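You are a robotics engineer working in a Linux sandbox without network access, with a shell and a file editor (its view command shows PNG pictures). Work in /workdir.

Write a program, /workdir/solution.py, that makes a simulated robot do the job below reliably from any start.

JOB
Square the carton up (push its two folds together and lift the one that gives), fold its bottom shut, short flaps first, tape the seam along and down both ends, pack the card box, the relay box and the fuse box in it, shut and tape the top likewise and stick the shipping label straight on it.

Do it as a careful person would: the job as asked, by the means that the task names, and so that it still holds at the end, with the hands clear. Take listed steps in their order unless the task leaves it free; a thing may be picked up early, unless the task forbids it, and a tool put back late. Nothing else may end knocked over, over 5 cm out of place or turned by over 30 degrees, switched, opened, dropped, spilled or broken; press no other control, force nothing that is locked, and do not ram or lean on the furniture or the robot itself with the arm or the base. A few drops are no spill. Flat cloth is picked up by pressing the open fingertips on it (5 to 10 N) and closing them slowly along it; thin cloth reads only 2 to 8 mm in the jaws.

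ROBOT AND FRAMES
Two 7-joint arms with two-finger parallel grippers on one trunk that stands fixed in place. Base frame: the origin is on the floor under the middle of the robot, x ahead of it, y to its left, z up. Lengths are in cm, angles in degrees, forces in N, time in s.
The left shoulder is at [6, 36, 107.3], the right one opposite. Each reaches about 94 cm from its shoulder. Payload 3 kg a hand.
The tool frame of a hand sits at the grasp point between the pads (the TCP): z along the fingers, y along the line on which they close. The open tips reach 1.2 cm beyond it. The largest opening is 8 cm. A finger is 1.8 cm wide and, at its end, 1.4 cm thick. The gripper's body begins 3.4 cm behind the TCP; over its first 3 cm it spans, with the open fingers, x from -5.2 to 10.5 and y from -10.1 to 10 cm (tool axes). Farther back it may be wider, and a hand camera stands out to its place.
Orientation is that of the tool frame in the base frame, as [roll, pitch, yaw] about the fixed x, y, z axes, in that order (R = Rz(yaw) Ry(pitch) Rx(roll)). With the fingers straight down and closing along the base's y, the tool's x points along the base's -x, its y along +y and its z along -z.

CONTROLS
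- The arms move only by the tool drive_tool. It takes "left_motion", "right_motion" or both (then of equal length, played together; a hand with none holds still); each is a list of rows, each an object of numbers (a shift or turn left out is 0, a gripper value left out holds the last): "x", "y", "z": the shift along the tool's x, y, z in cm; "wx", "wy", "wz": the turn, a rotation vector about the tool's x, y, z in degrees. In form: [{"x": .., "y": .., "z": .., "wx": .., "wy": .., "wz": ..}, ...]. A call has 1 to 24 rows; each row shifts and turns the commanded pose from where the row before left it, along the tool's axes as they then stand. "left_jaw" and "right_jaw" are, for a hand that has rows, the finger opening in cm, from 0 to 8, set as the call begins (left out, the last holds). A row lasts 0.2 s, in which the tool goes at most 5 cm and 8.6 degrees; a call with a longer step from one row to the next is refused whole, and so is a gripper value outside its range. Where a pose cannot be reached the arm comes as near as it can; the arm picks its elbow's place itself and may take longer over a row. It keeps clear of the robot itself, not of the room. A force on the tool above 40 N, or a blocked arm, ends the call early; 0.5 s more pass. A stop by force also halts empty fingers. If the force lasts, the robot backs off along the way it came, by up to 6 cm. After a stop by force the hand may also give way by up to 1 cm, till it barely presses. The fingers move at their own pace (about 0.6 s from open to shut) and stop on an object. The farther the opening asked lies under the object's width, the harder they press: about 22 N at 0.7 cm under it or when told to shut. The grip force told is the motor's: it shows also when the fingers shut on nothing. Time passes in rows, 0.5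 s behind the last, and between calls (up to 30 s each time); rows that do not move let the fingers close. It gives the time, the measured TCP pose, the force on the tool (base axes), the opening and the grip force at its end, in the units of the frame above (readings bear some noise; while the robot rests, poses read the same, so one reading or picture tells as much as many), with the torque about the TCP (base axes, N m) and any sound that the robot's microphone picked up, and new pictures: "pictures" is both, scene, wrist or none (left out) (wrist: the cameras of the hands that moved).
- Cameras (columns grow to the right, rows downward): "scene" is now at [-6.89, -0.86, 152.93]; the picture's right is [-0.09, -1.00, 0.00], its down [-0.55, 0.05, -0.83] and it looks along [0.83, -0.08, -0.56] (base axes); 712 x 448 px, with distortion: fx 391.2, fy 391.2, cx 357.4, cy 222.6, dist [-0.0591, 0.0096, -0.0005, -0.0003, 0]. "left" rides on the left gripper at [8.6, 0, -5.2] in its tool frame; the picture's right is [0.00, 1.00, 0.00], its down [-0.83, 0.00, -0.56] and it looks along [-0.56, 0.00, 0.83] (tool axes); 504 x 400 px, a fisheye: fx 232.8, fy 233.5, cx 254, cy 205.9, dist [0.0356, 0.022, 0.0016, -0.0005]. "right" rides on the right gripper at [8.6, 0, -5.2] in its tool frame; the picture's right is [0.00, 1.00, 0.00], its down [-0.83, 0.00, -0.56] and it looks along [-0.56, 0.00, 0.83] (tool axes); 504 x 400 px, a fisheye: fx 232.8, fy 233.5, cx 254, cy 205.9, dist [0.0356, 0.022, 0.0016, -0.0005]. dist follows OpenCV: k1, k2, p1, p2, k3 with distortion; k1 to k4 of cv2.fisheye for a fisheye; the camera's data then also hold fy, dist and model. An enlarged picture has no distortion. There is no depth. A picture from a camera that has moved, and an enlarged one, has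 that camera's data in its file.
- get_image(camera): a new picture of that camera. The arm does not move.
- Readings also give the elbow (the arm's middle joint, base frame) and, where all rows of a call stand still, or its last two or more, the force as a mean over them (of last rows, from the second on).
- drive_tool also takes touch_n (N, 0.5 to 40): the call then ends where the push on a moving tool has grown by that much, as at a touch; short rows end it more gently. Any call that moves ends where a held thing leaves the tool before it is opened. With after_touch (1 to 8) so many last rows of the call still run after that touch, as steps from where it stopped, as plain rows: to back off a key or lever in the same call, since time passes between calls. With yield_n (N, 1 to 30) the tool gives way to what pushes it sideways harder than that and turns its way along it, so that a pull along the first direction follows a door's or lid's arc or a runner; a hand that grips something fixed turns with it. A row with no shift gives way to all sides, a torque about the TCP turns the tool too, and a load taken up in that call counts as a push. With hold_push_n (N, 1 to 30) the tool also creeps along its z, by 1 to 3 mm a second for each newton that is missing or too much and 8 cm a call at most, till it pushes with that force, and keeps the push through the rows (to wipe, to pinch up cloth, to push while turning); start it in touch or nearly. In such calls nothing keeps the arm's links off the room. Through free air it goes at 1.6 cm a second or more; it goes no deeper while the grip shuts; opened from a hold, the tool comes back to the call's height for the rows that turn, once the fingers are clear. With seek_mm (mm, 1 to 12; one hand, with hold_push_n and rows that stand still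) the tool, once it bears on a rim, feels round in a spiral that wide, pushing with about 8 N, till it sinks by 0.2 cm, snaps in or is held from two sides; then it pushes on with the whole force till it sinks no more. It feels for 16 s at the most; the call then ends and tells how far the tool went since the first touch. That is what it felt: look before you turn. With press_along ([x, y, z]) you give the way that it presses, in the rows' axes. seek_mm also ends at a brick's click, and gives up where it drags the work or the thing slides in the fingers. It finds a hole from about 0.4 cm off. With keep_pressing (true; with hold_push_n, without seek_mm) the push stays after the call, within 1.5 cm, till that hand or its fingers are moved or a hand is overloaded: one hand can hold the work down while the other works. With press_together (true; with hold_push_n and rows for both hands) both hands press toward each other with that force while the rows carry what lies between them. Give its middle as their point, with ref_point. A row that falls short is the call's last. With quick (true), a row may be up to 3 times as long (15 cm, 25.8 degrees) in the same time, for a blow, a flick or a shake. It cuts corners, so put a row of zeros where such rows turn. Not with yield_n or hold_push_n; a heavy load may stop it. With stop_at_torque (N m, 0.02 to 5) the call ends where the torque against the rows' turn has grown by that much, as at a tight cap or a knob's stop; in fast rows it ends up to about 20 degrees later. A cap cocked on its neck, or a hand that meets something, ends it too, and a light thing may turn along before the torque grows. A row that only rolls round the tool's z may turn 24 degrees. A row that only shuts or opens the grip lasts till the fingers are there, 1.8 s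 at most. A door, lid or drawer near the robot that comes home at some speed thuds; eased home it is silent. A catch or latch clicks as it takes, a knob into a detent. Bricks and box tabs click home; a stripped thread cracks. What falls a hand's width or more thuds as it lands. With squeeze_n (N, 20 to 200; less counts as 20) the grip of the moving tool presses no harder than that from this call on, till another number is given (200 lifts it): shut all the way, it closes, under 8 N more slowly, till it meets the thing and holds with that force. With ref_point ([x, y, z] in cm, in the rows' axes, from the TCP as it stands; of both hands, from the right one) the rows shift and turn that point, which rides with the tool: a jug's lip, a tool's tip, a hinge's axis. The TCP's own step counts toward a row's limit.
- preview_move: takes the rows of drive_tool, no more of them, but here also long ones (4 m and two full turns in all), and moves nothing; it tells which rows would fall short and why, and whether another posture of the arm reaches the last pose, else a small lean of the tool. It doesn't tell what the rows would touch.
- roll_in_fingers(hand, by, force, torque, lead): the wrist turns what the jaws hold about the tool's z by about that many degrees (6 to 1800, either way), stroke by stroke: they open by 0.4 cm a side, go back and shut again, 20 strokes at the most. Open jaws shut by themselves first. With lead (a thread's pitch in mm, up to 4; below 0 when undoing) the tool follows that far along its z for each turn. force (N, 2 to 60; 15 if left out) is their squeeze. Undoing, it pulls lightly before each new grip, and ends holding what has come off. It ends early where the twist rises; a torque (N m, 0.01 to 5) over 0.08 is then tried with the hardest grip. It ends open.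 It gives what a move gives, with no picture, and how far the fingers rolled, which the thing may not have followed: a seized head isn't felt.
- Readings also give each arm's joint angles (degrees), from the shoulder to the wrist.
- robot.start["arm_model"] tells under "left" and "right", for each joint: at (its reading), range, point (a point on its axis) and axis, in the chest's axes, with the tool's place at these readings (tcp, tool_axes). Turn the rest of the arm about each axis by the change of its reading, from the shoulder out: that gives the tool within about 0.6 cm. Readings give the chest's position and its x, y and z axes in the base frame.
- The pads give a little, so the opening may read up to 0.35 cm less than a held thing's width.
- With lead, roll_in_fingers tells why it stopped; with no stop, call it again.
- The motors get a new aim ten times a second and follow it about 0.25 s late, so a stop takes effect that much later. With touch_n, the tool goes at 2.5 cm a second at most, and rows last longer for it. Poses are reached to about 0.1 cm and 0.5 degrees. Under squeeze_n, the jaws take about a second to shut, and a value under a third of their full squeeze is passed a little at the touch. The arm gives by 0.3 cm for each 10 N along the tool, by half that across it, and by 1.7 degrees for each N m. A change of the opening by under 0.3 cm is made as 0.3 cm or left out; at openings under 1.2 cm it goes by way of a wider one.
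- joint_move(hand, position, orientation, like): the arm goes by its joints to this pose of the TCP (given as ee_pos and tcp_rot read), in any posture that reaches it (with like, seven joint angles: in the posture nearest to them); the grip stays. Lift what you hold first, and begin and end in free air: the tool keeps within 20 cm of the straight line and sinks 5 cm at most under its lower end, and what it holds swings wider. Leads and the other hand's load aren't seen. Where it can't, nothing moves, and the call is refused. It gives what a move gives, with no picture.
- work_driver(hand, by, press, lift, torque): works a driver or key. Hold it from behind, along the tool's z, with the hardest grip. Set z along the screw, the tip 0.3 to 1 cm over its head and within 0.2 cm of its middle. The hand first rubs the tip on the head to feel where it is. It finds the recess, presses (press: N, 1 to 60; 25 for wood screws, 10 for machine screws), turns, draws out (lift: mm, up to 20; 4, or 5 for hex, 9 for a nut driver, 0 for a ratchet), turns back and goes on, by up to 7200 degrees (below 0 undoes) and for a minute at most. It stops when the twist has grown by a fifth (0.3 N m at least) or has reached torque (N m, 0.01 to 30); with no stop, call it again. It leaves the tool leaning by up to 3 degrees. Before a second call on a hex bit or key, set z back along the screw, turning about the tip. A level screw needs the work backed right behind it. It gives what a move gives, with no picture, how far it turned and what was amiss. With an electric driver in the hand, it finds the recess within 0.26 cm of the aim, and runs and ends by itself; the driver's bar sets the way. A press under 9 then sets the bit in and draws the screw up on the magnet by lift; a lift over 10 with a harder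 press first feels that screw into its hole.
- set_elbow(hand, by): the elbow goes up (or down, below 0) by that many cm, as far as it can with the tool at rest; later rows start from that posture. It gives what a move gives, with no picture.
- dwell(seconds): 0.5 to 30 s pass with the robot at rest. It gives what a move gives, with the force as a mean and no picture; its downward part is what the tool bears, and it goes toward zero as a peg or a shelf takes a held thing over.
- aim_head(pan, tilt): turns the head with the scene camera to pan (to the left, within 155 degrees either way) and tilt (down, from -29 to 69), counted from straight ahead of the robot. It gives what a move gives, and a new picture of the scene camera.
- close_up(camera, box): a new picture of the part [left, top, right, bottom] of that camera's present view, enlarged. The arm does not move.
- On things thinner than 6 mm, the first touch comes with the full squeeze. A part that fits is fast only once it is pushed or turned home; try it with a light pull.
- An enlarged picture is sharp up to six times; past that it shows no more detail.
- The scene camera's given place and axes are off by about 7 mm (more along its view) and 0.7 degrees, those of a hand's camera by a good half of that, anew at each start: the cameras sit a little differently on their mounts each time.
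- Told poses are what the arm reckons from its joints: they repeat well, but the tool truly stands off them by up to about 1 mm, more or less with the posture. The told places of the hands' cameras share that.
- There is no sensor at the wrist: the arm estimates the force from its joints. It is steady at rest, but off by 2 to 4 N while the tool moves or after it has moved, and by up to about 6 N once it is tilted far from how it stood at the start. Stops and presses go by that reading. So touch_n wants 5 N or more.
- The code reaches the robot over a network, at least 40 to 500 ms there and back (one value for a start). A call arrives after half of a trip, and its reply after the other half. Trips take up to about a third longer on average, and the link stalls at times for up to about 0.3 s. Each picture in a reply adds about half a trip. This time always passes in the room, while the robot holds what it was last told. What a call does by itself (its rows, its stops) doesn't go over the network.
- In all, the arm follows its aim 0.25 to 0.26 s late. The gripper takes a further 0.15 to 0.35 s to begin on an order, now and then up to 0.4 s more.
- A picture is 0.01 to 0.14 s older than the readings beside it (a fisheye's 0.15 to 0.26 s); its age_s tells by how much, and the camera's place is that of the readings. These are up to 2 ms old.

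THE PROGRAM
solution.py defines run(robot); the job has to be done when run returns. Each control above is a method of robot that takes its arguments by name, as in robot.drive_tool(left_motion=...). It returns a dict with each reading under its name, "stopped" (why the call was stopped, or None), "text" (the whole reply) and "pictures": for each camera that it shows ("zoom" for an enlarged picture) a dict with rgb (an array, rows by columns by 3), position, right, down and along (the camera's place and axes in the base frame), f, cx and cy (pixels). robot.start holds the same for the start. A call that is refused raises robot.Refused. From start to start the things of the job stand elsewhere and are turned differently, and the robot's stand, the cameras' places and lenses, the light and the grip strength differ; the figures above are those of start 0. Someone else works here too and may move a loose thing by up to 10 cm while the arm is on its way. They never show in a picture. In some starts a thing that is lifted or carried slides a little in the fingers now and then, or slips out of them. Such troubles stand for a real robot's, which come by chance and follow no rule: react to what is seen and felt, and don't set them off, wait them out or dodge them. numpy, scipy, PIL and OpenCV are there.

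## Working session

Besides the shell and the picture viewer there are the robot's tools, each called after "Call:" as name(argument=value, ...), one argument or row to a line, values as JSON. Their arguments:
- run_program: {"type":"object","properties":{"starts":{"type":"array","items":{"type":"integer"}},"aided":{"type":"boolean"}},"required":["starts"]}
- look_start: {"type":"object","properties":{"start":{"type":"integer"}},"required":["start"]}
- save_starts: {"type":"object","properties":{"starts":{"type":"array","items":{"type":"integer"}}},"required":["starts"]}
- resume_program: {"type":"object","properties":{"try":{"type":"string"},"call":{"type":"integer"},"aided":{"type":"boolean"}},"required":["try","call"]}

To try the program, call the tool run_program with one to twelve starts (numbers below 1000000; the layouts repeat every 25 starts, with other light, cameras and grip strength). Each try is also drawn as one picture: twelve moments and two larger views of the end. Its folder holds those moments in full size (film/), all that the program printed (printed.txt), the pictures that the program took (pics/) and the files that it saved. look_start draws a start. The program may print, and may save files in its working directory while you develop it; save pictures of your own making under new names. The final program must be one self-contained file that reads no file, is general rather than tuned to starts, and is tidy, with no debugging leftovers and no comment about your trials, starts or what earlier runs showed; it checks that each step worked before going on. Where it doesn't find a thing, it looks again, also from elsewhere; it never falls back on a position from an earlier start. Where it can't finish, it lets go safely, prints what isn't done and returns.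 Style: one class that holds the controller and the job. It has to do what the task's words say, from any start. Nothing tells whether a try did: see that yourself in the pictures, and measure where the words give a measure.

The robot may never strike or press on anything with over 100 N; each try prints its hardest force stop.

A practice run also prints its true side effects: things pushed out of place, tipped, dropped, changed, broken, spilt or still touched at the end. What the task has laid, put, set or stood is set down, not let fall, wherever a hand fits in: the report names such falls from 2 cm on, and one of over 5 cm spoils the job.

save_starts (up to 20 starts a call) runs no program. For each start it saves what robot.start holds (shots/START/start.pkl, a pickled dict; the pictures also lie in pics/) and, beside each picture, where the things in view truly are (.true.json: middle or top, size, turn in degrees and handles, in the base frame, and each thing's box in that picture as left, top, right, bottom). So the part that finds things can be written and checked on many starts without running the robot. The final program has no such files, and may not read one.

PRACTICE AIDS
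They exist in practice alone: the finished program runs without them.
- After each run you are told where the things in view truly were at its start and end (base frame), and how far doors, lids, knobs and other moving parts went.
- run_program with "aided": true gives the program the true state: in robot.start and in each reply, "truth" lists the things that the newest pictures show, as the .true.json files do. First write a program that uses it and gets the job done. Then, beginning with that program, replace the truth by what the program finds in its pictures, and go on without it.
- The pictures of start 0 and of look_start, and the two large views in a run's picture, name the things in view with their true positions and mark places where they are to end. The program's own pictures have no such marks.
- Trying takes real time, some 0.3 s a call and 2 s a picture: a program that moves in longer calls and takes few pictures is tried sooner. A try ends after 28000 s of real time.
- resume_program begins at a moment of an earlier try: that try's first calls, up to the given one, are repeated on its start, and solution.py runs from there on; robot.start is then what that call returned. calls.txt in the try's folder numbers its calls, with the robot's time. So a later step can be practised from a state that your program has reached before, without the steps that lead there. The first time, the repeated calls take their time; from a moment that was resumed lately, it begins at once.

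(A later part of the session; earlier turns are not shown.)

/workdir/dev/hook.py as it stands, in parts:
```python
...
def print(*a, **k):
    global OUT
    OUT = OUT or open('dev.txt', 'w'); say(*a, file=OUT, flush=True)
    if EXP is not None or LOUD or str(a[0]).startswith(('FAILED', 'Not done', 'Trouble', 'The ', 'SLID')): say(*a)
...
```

```bash
cd /workdir; grep -n -A14 "def lay_gun_back" dev/src_083/h_tape.py; awk '$1>=205 && $1<=222' runs/088_start24/log.txt | cut -c1-320
```

```text
43:    def lay_gun_back(self):
44-        """Draws the gun off the carton sideways, which parts the tape, and lays it where it was."""
45-        (place, axes), gun, bench = self.aim[RIGHT], self.things['gun'], rz(self.bench[2])
46-        if place[1] > self.bench[1] - 12:
47-            off = vec(math.copysign(2.5, place[0] - self.bench[0]), 0, 1)
48-            self.move({RIGHT: [(place + bench @ off, axes), (place + bench @ (off - (0, 17, 0)), axes)]}, step=1.5)
49-            self.move({RIGHT: [self.gun_ready()]}, step=3, turn=5)
50-        self.move({RIGHT: [raised(on_handle(), 14), raised(on_handle(), 3)]}, gun, step=3)
51-        self.move({RIGHT: [on_handle()]}, gun, step=0.7, touch=10)
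52-        self.grip(RIGHT, 5)
53-        self.lift(RIGHT, 11, step=2)
54-
55-    def lay_tape(self):
56-        """Rolls the tape up the far wall, along the seam and down the near wall."""
57-        def roll(*stations, twist=0, step=0.8):
205 d press:690<lay_tape:1341<tape:1288 r [ 34.6 -17.3  93. ] F[-2.  2. -2.] M[-0.24, 0.18, -0.01] w2.21 q[  79  -66 -102  172   92   28 -107]
206 d press:690<lay_tape:1341<tape:1288 r [ 34.9 -17.3  93. ] F[-2.  2. -3.] M[-0.22, 0.1, -0.13] w2.21 q[  80  -66 -102  172   93   28 -107]
207 d press:690<lay_tape:1341<tape:1288 r [ 35.2 -17.4  93. ] F[-4.  3. -4.] M[-0.12, 0.12, -0.19] w2.21 q[  80  -66 -102  171   92   28 -106]
208 d press:690<lay_tape:1341<tape:1288 r [ 35.4 -17.4  93. ] F[-8.  2. -4.] M[-0.12, 0.11, -0.31] w2.21 q[  80  -66 -102  171   93   28 -106]
209 d press:690<lay_tape:1341<tape:1288 r [ 35.5 -17.4  93. ] F[-8.  1. -3.] M[-0.23, 0.13, -0.19] w2.21 q[  80  -66 -102  171   93   28 -106]
210 d press:690<lay_tape:1341<tape:1288 r [ 35.6 -17.4  93. ] F[-9.  1. -3.] M[-0.22, 0.21, -0.11] w2.21 q[  80  -66 -102  171   92   28 -106]
211 d press:690<lay_tape:1341<tape:1288 r [ 35.6 -17.4  93. ] F[-10.   1.  -2.] M[-0.23, 0.17, -0.23] w2.21 q[  80  -66 -102  171   93   28 -106]
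212 d roll:1311<lay_tape:1343<tape:1288 r [ 35.7 -17.4  88.8] F[-9.  1. -2.] M[-0.11, 0.19, 0.04] w2.21 q[  87  -68 -114  167   88   30 -111]
213 d lay_gun_back:1301<tape:1291<traced:1668 r [ 31.5 -34.1  92.8] F[-3.  2. -2.] M[-0.15, 0.38, -0.24] w2.21 q[ 103   -6 -150  169   67   92  -90]
214 d lay_gun_back:1302<tape:1291<traced:1668 r [ 71.  -63.2  80.2] F[-0.  1. -3.] M[-0.24, 0.29, 0.02] w2.21 q[ 129  -49 -152  101  -28   20  -12]
215 d lay_gun_back:1303<tape:1291<traced:1668 r [ 71.  -63.2  77.2] F[ 0. -0. -3.] M[-0.07, 0.21, 0.04] w2.21 q[ 128  -54 -151   99  -35   19   -8]
216 d grip:625<release:636<lay_gun_back:1304 r [ 71.  -63.2  77.1] F[-1.  0. -0.] M[-0.05, -0.12, 0.04] w5.21 q[ 128  -54 -151   99  -35   19   -8]
217 d lift:622<lay_gun_back:1305<tape:1291 r [ 71.  -63.2  88.1] F[-1. -1.  1.] M[0.05, -0.12, -0.05] w5.21 q[ 120  -43 -141  103  -31   28  -10]
218 d reach:664<visit:675<park:679 l [ 70.6 -14.1 101.9] F[ 2. -3. -2.] M[0.1, 0.18, -0.24] w5.97 q[  1  61  57  64 -20  55 -56]
219 j swing:650<reach:665<visit:675 l [ 42.   52.1 110. ] F[ 2. -2.  1.] M[0.07, 0.32, 0.05] w5.97 q[-26 -28   2 143   1  66 -25]
220 d reach:664<visit:675<park:679 r [ 71.  -63.2 101.9] F[-0.  0. -1.] M[-0.04, -0.03, -0.11] w5.21 q[ 114  -31 -132  101  -21   41  -15]
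221 j swing:650<reach:665<visit:675 r [ 42. -60. 110.] F[-0.  0. -0.] M[-0.08, -0.02, 0.04] w5.21 q[-34 -21   0 137   0  64 -34]
```

```bash
cd /workdir; for s in 13 14 18 20 21 22 24 15; do echo "--- $s"; grep -v "^   search\|^   flap\|^== " runs/088_start$s/dev.txt | grep -A3 -B1 "left the tool\|slid\|passed its\|flap is not" | cut -c1-200 | head -24; done
```

```text
--- 13
   fit carton l [ 67.2 -20.3  -5.1  90.8  47.   89.9  46.2  90. ] 0.86 err [-0.1 -0.  -0.1]
  #233 lay_tape:1324<tape:1288 stopped in row 21 (right hand): the held thing left the tool; the commanded pose is now the measured one
   raised #233 [('traced', 1668), ('tape', 1288), ('lay_tape', 1324), ('move', 613)]
Trouble: stopped in row 21 (right hand): the held thing left the tool; the commanded pose is now the measured one
   at trouble bw=91 lb=90 fb=84 bb=83 rb=89 lw=89 rw=89 bt=-0 ft=2 lt=0 rt=0
   fit spot_gun s+r+r+r [ 0.1  0.2 -0.7  7.1 -7.2 -2.2] 0.18 
Trouble: the gun is not to be seen
--- 14
  #240 let_go:709<let_go:1615 stopped in row 5 (right hand): the force on the tool changed by as much as was asked; the commanded pose now l
  #243 swing:650<reach:665 stopped (right hand): the held thing left the tool; the commanded pose is now the measured one
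The hands are not clear: stopped (right hand): the held thing left the tool; the commanded pose is now the measured one
   fit carton s [ 67.5 -20.1  -4.6  90.1  87.   90.   86.6  90. ] 0.74 err [-0.1 -0.1 -0.6]
   raised #247 [('traced', 1668), ('tape', 1292), ('expect', 845)]
Trouble: a flap is not as it should be
   at trouble bw=90 bb=90 fb=90 lb=90 rb=90 lw=90 rw=90 bt=2 ft=2 lt=0 rt=-0
   fit spot_gun s+r+r+r [-0.  -0.4  0.  -0.4 -0.5 -1.7] 0.04 
Trouble: the gun is not to be seen
--
   fit relay box r [68.6 15.1 -0.2] 1.00 err [ 0.   0.  -0.2]
  #377 pack:1398<pack_boxes:1424 stopped in row 19 (right hand): the held thing left the tool; the commanded pose is now the measured one
   raised #377 [('traced', 1668), ('pack_boxes', 1424), ('pack', 1398), ('move', 613)]
Trouble: stopped in row 19 (right hand): the held thing left the tool; the commanded pose is now the measured one
   at trouble bw=90 bb=90 fb=90 lb=90 rb=90 lw=90 rw=90 bt=-46 ft=-45 lt=-1 rt=0
   fit relay box s [ 67.4  -0.6 146.7] 1.00 err [-0.  -0.1 -0.3]
   fit relay box s [100.  -10.2  50.4] 0.33 err [32.6 -9.7 83.4]
--
   fit fuse box r [65.6 21.2 45.3] 1.00 err [0.  0.1 0.3]
   slid #459 relay box [-1.1 -0.8  4.4] ['traced1668', 'pack_boxes1424', 'pack1399']
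   slid #459 fuse box [ 1.2  0.7 -4.4] ['traced1668', 'pack_boxes1424', 'pack1399']
   slid #460 relay box [-0.8 -0.5  3.2] ['traced1668', 'pack_boxes1424', 'pack1400']
   slid #460 fuse box [ 0.8  0.6 -3.2] ['traced1668', 'pack_boxes1424', 'pack1400']
   fit carton s [ 68.5 -21.4  -1.1  90.  -44.5   1.2 -67.2   0. ] 0.86 err [-0.1 -0.1 -0.1]
--- 18
   fit carton l [ 67.9 -20.   -7.   89.8  46.3  90.3  45.4  90. ] 0.92 err [-0.2 -0.   0. ]
  #200 lay_tape:1324<tape:1288 stopped in row 9 (right hand): the held thing left the tool; the commanded pose is now the measured one
   raised #200 [('traced', 1668), ('tape', 1288), ('lay_tape', 1324), ('move', 613)]
Trouble: stopped in row 9 (right hand): the held thing left the tool; the commanded pose is now the measured one
   at trouble bw=92 fb=82 lb=90 bb=81 rb=89 lw=89 rw=88 bt=0 ft=2 lt=0 rt=-0
   fit spot_gun s+r+r+r [ 0.   0.  -0.  -8.4 -4.   3.3] 0.93 
  #221 retrieve_gun:1256<retrieve:1545 stopped in row 5 (right hand): the held thing left the tool; the commanded pose is now the measured one
Trouble: stopped in row 5 (right hand): the held thing left the tool; the commanded pose is now the measured one
   at trouble bw=92 fb=48 lb=89 bb=48 rb=88 lw=88 rw=88 bt=0 ft=3 lt=0 rt=-0
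   fit spot_gun s+r+r+r [  0.    0.3   0.2 -10.5  -1.3   0.6] 0.95 
   slid #241 red tape gun [1.6 0.  2.5] ['attempt1553', 'retrieve1545', 'retrieve_gun1256']
   slid #242 red tape gun [-1.7 -0.  -1.9] ['attempt1553', 'retrieve1545', 'retrieve_gun1260']
  #242 retrieve_gun:1260<retrieve:1545 stopped in row 16 (right hand): the force on the tool changed by as much as was asked; the commanded pose now 
   fit spot_gun s+r+r+r [  0.3   0.3  -0.1 -15.7   1.8  -2.3] 0.93 
   fit gun s [ 71.9 -62.3   0.2] 0.97 err [-0.1 -0.1  0.2]
--
   fit carton l [ 67.4 -20.   -9.   90.3  48.   90.3  47.3  90. ] 0.90 err [-0.4  0.   0. ]
   slid #279 red tape gun [ 0.1  0.5 -0.1] ['tape1288', 'lay_tape1328', 'roll1311']
   slid #281 red tape gun [-0.5 -0.6  0. ] ['tape1288', 'lay_tape1334', 'roll1311']
  #301 lay_gun_back:1301<tape:1291 ['right hand out of reach, approached as far as the arm can: row 6 (row 6: joint 4 at its end (1 is at the shoulder); short by 0.7 cm and 0.0 degrees)']
   raised #301 [('traced', 1668), ('tape', 1291), ('lay_gun_back', 1301), ('move', 611)]
Trouble: the right hand fell short
--
  #321 let_go:709<let_go:1615 stopped in row 5 (right hand): the force on the tool changed by as much as was asked; the commanded pose now l
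--- 20
   fit carton l [ 67.3 -20.3  -5.8  91.2  46.5  90.1  41.8  90. ] 0.90 err [ 0.  -0.1 -0.8]
  #189 lay_tape:1324<tape:1288 stopped in row 8 (right hand): the held thing left the tool; the commanded pose is now the measured one
   raised #189 [('traced', 1668), ('tape', 1288), ('lay_tape', 1324), ('move', 613)]
Trouble: stopped in row 8 (right hand): the held thing left the tool; the commanded pose is now the measured one
   at trouble bw=90 bb=83 fb=84 lb=89 rb=89 lw=90 rw=90 bt=-0 ft=1 lt=0 rt=-0
   fit spot_gun s+r+r+r [  0.3   0.   -0.3 -13.   -2.3   2.3] 0.95 
   fit gun s [ 76.9 -62.7  10.9] 0.97 err [-0.1  0.  -0.1]
--
  #265 let_go:709<let_go:1615 stopped in row 4 (right hand): the force on the tool changed by as much as was asked; the commanded pose now l
  #268 swing:650<reach:665 stopped (right hand): the held thing left the tool; the commanded pose is now the measured one
The hands are not clear: stopped (right hand): the held thing left the tool; the commanded pose is now the measured one
   fit spot_gun s+r+r+r [-0.1 -0.1  0.  -9.2 -0.2  1.3] 0.12 
Trouble: the gun is not to be seen
   at trouble bw=90 bb=90 fb=90 lb=90 rb=90 lw=90 rw=90 bt=2 ft=1 lt=0 rt=-0
--
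   fit fuse box r [ 61.1  25.5 224.9] 1.00 err [ 0.   0.1 -0.1]
  #423 pack:1398<pack_boxes:1424 stopped in row 8 (right hand): the held thing left the tool; the commanded pose is now the measured one
   raised #423 [('traced', 1668), ('pack_boxes', 1424), ('pack', 1398), ('move', 613)]
Trouble: stopped in row 8 (right hand): the held thing left the tool; the commanded pose is now the measured one
   at trouble bw=90 bb=90 fb=90 lb=90 rb=90 lw=90 rw=90 bt=-45 ft=-44 lt=-1 rt=0
   fit fuse box s [61.1 25.4 47.5] 1.00 err [ 0.2 -0.1 -0.5]
   fit fuse box s [60.4 25.1 53.9] 0.60 err [-0.5 -0.4  5.9]
--- 21
   fit card box l [74.   0.4 -0.2] 0.82 err [ 0.2  0.2 -0.2]
  #37 carry:972<shift:990 stopped in row 4 (left hand): the held thing left the tool; the commanded pose is now the measured one
   raised #37 [('square_up', 1059), ('prepare_flat', 1035), ('shift', 990), ('carry', 972), ('move', 613)]
Trouble: stopped in row 4 (left hand): the held thing left the tool; the commanded pose is now the measured one
   at trouble bw=178 fb=0 lb=0 bb=0 lw=2 lt=0 ft=0 bt=0
   fit card box s [74.   0.1 -0. ] 0.92 err [ 0.2 -0.1 -0. ]
   fit card box s [ 73.4  -1.7 157.5] 0.31 err [ -0.4  -1.9 -22.5]
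--
   fit carton l+r [ 62.7 -16.2   0.5] 1.00 err [ 0.1 -0.2 -0.5]
  #140 square_up:1069<traced:1668 stopped in row 10 (right hand): the force on the tool passed its limit at 40 N (the readings are from after th
   fit square_up s [ 62.7 -16.5   0.2  89.3] 0.96 
   fit carton l+r [ 62.6 -16.5   0.5] 0.90 err [ 0.  -0.1  0.5]
   fit carton s [ 68.  -20.2  89.6  89.9   1.9   0.7   0.    0.7] 1.00 err [ 0.2 -0.2 -0.4]
--
  #268 let_go:709<let_go:1615 stopped in row 6 (right hand): the force on the tool changed by as much as was asked; the commanded pose now l
  #271 swing:650<reach:665 stopped (right hand): the held thing left the tool; the commanded pose is now the measured one
The hands are not clear: stopped (right hand): the held thing left the tool; the commanded pose is now the measured one
   fit spot_gun s+r+r+r [-0.1  0.4 -0.1  7.3  1.  -2.3] 0.20 
Trouble: the gun is not to be seen
   at trouble bw=89 fb=90 lb=90 bb=90 rb=91 lw=91 rw=91 lt=0 ft=2 bt=1 rt=0
--
   fit fuse box r [67.2 17.8 45.4] 1.00 err [ 0.1 -0.   0.4]
   slid #420 relay box [-1.  -0.7  3.2] ['traced1668', 'pack_boxes1424', 'pack1400']
   slid #420 fuse box [ 1.   0.7 -3.3] ['traced1668', 'pack_boxes1424', 'pack1400']
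--- 22
  #250 let_go:709<let_go:1615 stopped in row 4 (right hand): the force on the tool changed by as much as was asked; the commanded pose now l
  #254 swing:650<reach:665 stopped (right hand): the held thing left the tool; the commanded pose is now the measured one
The hands are not clear: stopped (right hand): the held thing left the tool; the commanded pose is now the measured one
   fit spot_gun s+r+r+r [-0.2 -0.2 -0.1  1.7 -2.7 -0.3] 0.21 
Trouble: the gun is not to be seen
   at trouble bw=90 bb=90 fb=90 lb=90 rb=90 lw=90 rw=90 bt=1 ft=2 lt=0 rt=0
--
   fit relay box l [ 70.   33.  179.5] 1.00 err [ 0.1  0.  -0.5]
  #368 carry:972<shift:990 stopped in row 4 (left hand): the held thing left the tool; the commanded pose is now the measured one
   raised #368 [('pack_boxes', 1424), ('pack', 1390), ('shift', 990), ('carry', 972), ('move', 613)]
Trouble: stopped in row 4 (left hand): the held thing left the tool; the commanded pose is now the measured one
   at trouble bw=90 bb=90 fb=90 lb=90 rb=90 lw=90 rw=90 bt=-45 ft=-45 lt=-1 rt=0
   fit relay box s [70.2 32.8 -0.7] 0.98 err [ 0.2 -0.2  0.3]
   fit relay box s [68.1 32.8 -0.6] 0.74 err [-1.9 -0.2  0.4]
--
   fit relay box l [70.  33.  -0.9] 1.00 err [-0.   0.   0.1]
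  #381 carry:972<shift:990 stopped in row 5 (left hand): the held thing left the tool; the commanded pose is now the measured one
   raised #381 [('pack_boxes', 1424), ('pack', 1390), ('shift', 990), ('carry', 972), ('move', 613)]
Trouble: stopped in row 5 (left hand): the held thing left the tool; the commanded pose is now the measured one
   at trouble bw=90 bb=90 fb=90 lb=90 rb=90 lw=90 rw=90 bt=-45 ft=-45 lt=-1 rt=0
   fit relay box s [69.7 31.3 -0.7] 1.00 err [ 0.3 -0.1 -0.7]
   fit relay box s [67.5 31.3 -0.5] 0.70 err [-1.9 -0.1 -0.5]
--
   fit fuse box r [ 64.   19.5 179.8] 1.00 err [-0.1 -0.1 -0.2]
--- 24
   fit relay box r [65.4 21.  44.9] 1.00 err [-0.  -0.1 -0.1]
  #320 pack:1398<pack_boxes:1424 stopped in row 4 (right hand): the held thing left the tool; the commanded pose is now the measured one
   raised #320 [('traced', 1668), ('pack_boxes', 1424), ('pack', 1398), ('move', 613)]
Trouble: stopped in row 4 (right hand): the held thing left the tool; the commanded pose is now the measured one
   at trouble bw=90 bb=90 rb=90 fb=90 lb=90 lw=90 rw=90 bt=-44 ft=-45 lt=-0 rt=-0
   fit relay box s [65.4 21.  44.4] 1.00 err [-0.2 -0.1 -0.6]
   fit relay box s [63.4 20.4 60.2] 0.39 err [-2.2 -0.7 15.2]
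--
   fit fuse box r [71.3 10.4 45.4] 1.00 err [-0.1 -0.2  0.4]
   slid #364 relay box [-1.  -0.8  3.3] ['traced1668', 'pack_boxes1424', 'pack1400']
   slid #364 fuse box [ 1.   0.7 -3.3] ['traced1668', 'pack_boxes1424', 'pack1400']
   fit carton s [ 67.4 -19.9  -7.3  89.6 -43.6   1.4 -43.6   0. ] 0.92 err [-0.3 -0.  -0.3]
   fit carton r+l [ 67.5 -19.8  -7.7  90.9 -45.7   0.  -46.5  -0.1] 0.93 err [-0.2  0.1 -0.7]
   fit carton s [ 67.6 -20.   -7.7  89.6 -43.8  65.5 -43.3  65. ] 0.95 err [-0.2  0.   0.3]
--- 15
   raised #237 [('traced', 1668), ('tape', 1292), ('expect', 845)]
Trouble: a flap is not as it should be
   at trouble bw=90 fb=90 lb=90 bb=90 rb=90 lw=90 rw=90 lt=0 ft=1 bt=2 rt=-0
   fit carton s [ 67.8 -20.7  -2.3  90.3  91.1  90.6  90.4  90. ] 0.89 err [ 0.  -0.1 -0.3]
   fit carton l+r [ 67.8 -20.8  -2.1  89.5  90.   90.   90.   90. ] 0.69 err [ 0.  -0.1 -0.1]
--
   fit fuse box r [ 67.1  17.6 180. ] 1.00 err [ 0.1 -0.1 -0. ]
   slid #356 relay box [-1.1 -0.6  3.2] ['traced1668', 'pack_boxes1424', 'pack1400']
   slid #356 fuse box [ 1.   0.7 -3.2] ['traced1668', 'pack_boxes1424', 'pack1400']
   fit carton s [ 67.3 -19.7  -5.4  89.9 -45.8   1.5 -45.3   0. ] 0.94 err [-0.1  0.  -0.4]
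   fit carton r+l [ 67.4 -19.7  -5.6  90.9 -47.1   0.  -47.9  -1.2] 0.98 err [-0.   0.1 -0.6]
   fit carton s [ 67.7 -19.8  -5.7  89.8 -45.8  65.5 -45.1  65. ] 0.96 err [-0.  -0.1  0.3]
```

View /workdir/runs/088_start13/film.png

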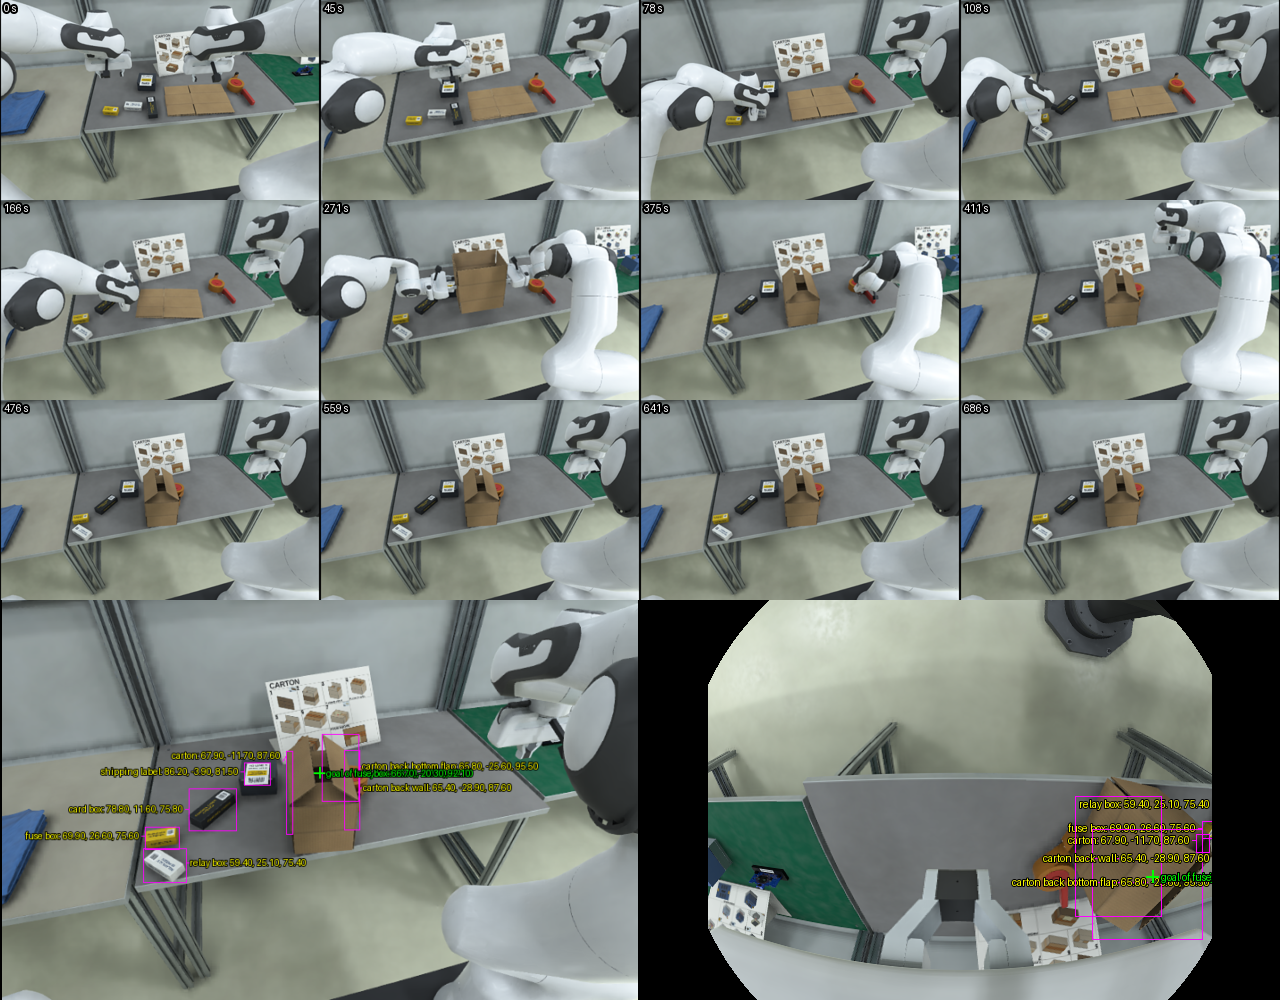

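```bash
cd /workdir
ls runs/088_start13/fit2[4-9]* | head; cat dev/t8.py; python3 - <<'E'
import cv2,glob,numpy as np
fs=sorted(glob.glob('/workdir/runs/088_start13/fit24*_?.jpg'))[:4]
ims=[cv2.resize(cv2.imread(f),(630,500)) for f in fs]
cv2.imwrite('/workdir/pics/s.png',np.vstack([np.hstack(ims[:2]),np.hstack(ims[2:])]))
E
```

```text
runs/088_start13/fit248_0.jpg
runs/088_start13/fit248_1.jpg
runs/088_start13/fit248_2.jpg
runs/088_start13/fit248_3.jpg
runs/088_start13/fit262_0.jpg
runs/088_start13/fit262_1.jpg
runs/088_start13/fit262_2.jpg
runs/088_start13/fit262_3.jpg
# t8.py RUN pics... : 6-DOF gun fit offline
import sys,glob,json,pickle,time
from PIL import Image
exec(''.join(open('/workdir/src/'+f).read() for f in ('a_head.py','b_geo.py','c_vis.py','d_ctl.py')))
np.set_printoptions(precision=2,suppress=True,linewidth=200)
d='/workdir/runs/'+sys.argv[1]; at,head=pickle.load(open(d+'/at.pkl','rb'))
P=Packer.__new__(Packer); P.rolled=dict.fromkeys(ZONES,0); P.__dict__.update(at[max(at)])
def load(n):
    f=glob.glob(f'{d}/pics/{n}_*.png')[0]; k=json.load(open(f[:-3]+'json')); k={a:(np.array(b) if isinstance(b,list) else b) for a,b in k.items()}
    k['rgb']=np.array(Image.open(f).convert('RGB')); c=f[:-4].split('_')[-1]; return P.view(k,'scene' if c=='zoom' else c)
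views=[load(n) for n in sys.argv[2:]]
t=time.time(); place,axes=guess_gun(views,P.mounts,(52,-88,74),(100,-15,100)); print(place,Rotation.from_matrix(axes).as_euler('xyz',degrees=True),time.time()-t)
def shapes(t):
    h,r,_,_=gun_parts(place+t[:3],turned(axes,t[3:])); return [(h,'red'),(r,'orange')]
hidden=np.vstack([P.carton(P.things['carton']),gun_parts(place,axes)[3][1:]])
n,share=refine(views,P.mounts,shapes,np.zeros(6),(1,1,1,8,8,8),(1.2,.6,.3),hidden); print(n,share,time.time()-t)
ims=[]
for v in views:
    im=np.ascontiguousarray(v['rgb'][...,::-1]); im=cv2.resize(im,None,fx=3,fy=3,interpolation=cv2.INTER_CUBIC); pts=[]
    for parts,col in zip(gun_parts(place+n[:3],turned(axes,n[3:])),((0,255,0),(255,0,0),None,(0,255,255))):
        if col is None: continue
        eye=eye_of(v,P.mounts)[0]; a,b,c=edge_points(parts,.4); p=points_of(parts,a,b); nr=unit(np.cross(parts[a,:,c],p-eye)); k=pierced(parts,eye,p+.01*nr)!=pierced(parts,eye,p-.01*nr)
        for u,w in zip(*pixels(v,P.mounts,p[k])): cv2.circle(im,(int(u*3+1),int(w*3+1)),1,col,-1); pts.append((u*3,w*3))
    lo=np.maximum(np.min(pts,0)-15,0).astype(int); hi=(np.max(pts,0)+15).astype(int); im=im[lo[1]:hi[1],lo[0]:hi[0]]; s=min(370/im.shape[1],330/im.shape[0]); im=cv2.resize(im,None,fx=s,fy=s,interpolation=cv2.INTER_AREA)
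    o=np.zeros((331,372,3),np.uint8); o[:im.shape[0],:im.shape[1]]=im; ims.append(o)
cv2.imwrite('/workdir/pics/s.png',np.hstack(ims))
```

View /workdir/pics/s.png

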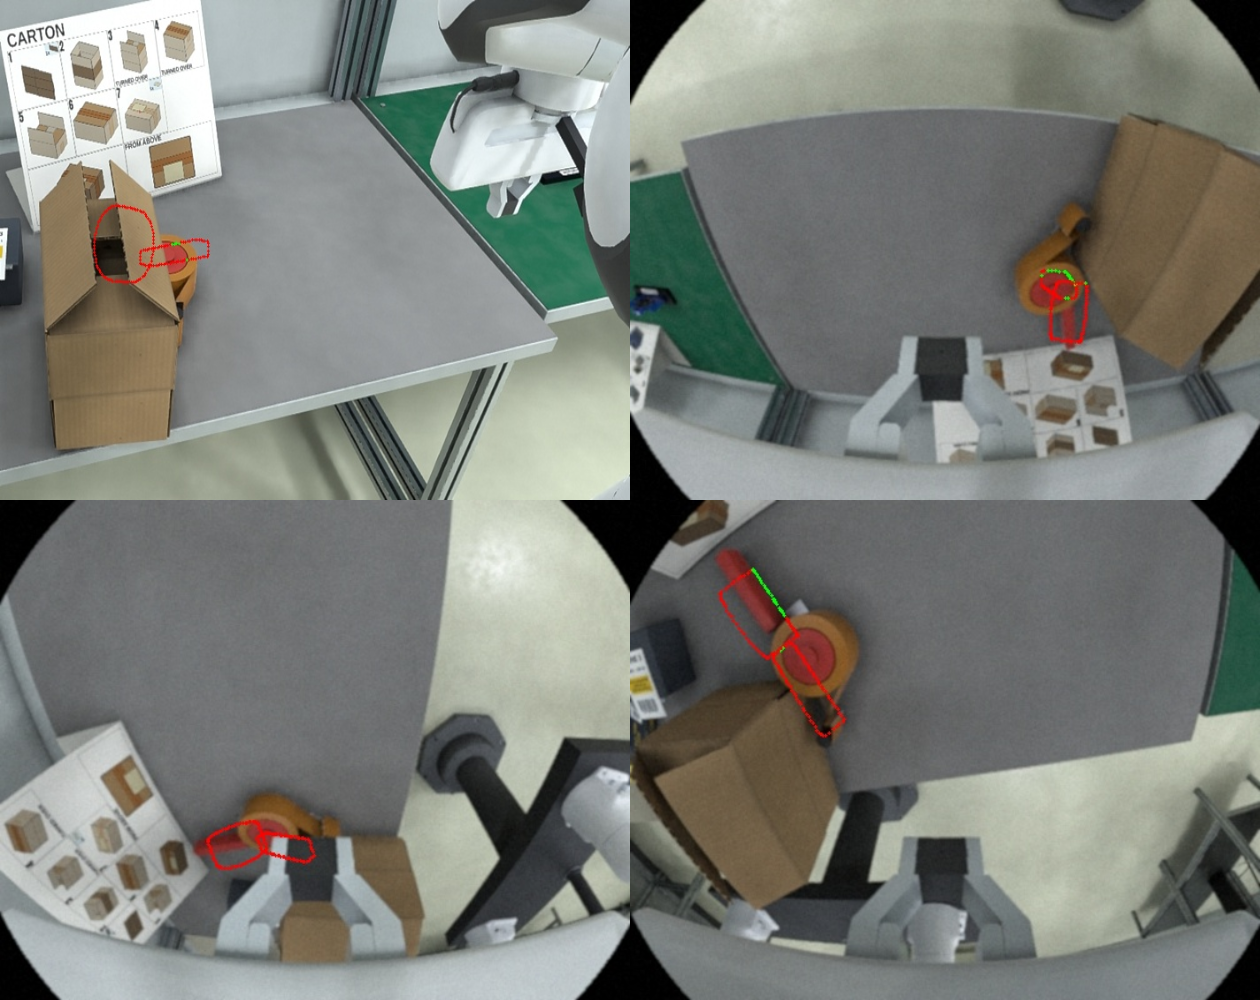

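```bash
cd /workdir; ls runs/088_start13/pics | sed -n '1,400p' | awk -F_ '{print}' | grep -v json | tail -48 | head -12 | tr '\n' ' '; python3 - <<'E'
import cv2,glob,numpy as np
fs=sorted(glob.glob('/workdir/runs/088_start13/pics/*_right.png'))
print([f[-14:] for f in fs[-3:]])
ims=[]
for f,box in ((fs[-3],(290,150,390,290)),(fs[-1],(60,30,220,210))):
    im=cv2.imread(f)[box[1]:box[3],box[0]:box[2]]; s=560/im.shape[0]; ims.append(cv2.resize(im,None,fx=s,fy=s,interpolation=cv2.INTER_CUBIC)[:560])
cv2.imwrite('/workdir/pics/s.png',np.hstack(ims))
im=cv2.imread(fs[-1]).astype(float)[...,::-1]; g=im[100:120,300:330].mean((0,1))
for n,(x,y) in dict(rolltop=(150,100),rollside=(175,135),hub=(142,127),handle=(100,68),carton=(100,220),carton2=(60,175),carton3=(130,200)).items():
    r,gg,b=im[y-1:y+2,x-1:x+2].mean((0,1))/g; print(n,np.round([r,gg,b],2),'warm %.2f red %.2f'%((r-b)/(r+b+.15),(r-gg)/(r+gg+.15)))
E
```

```text
331_right.png 334_right.png 337_right.png 338_scene.png 342_zoom.png 345_right.png 348_right.png 351_right.png 352_scene.png 356_zoom.png 357_zoom.png 360_right.png ['/455_right.png', '/458_right.png', '/461_right.png']
rolltop [1.29 0.88 0.51] warm 0.40 red 0.18
rollside [1.12 0.79 0.51] warm 0.34 red 0.16
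hub [1.28 0.44 0.41] warm 0.47 red 0.45
handle [0.92 0.3  0.27] warm 0.49 red 0.45
carton [0.93 0.77 0.55] warm 0.23 red 0.09
carton2 [0.72 0.58 0.41] warm 0.24 red 0.10
carton3 [0.88 0.72 0.53] warm 0.23 red 0.10
```

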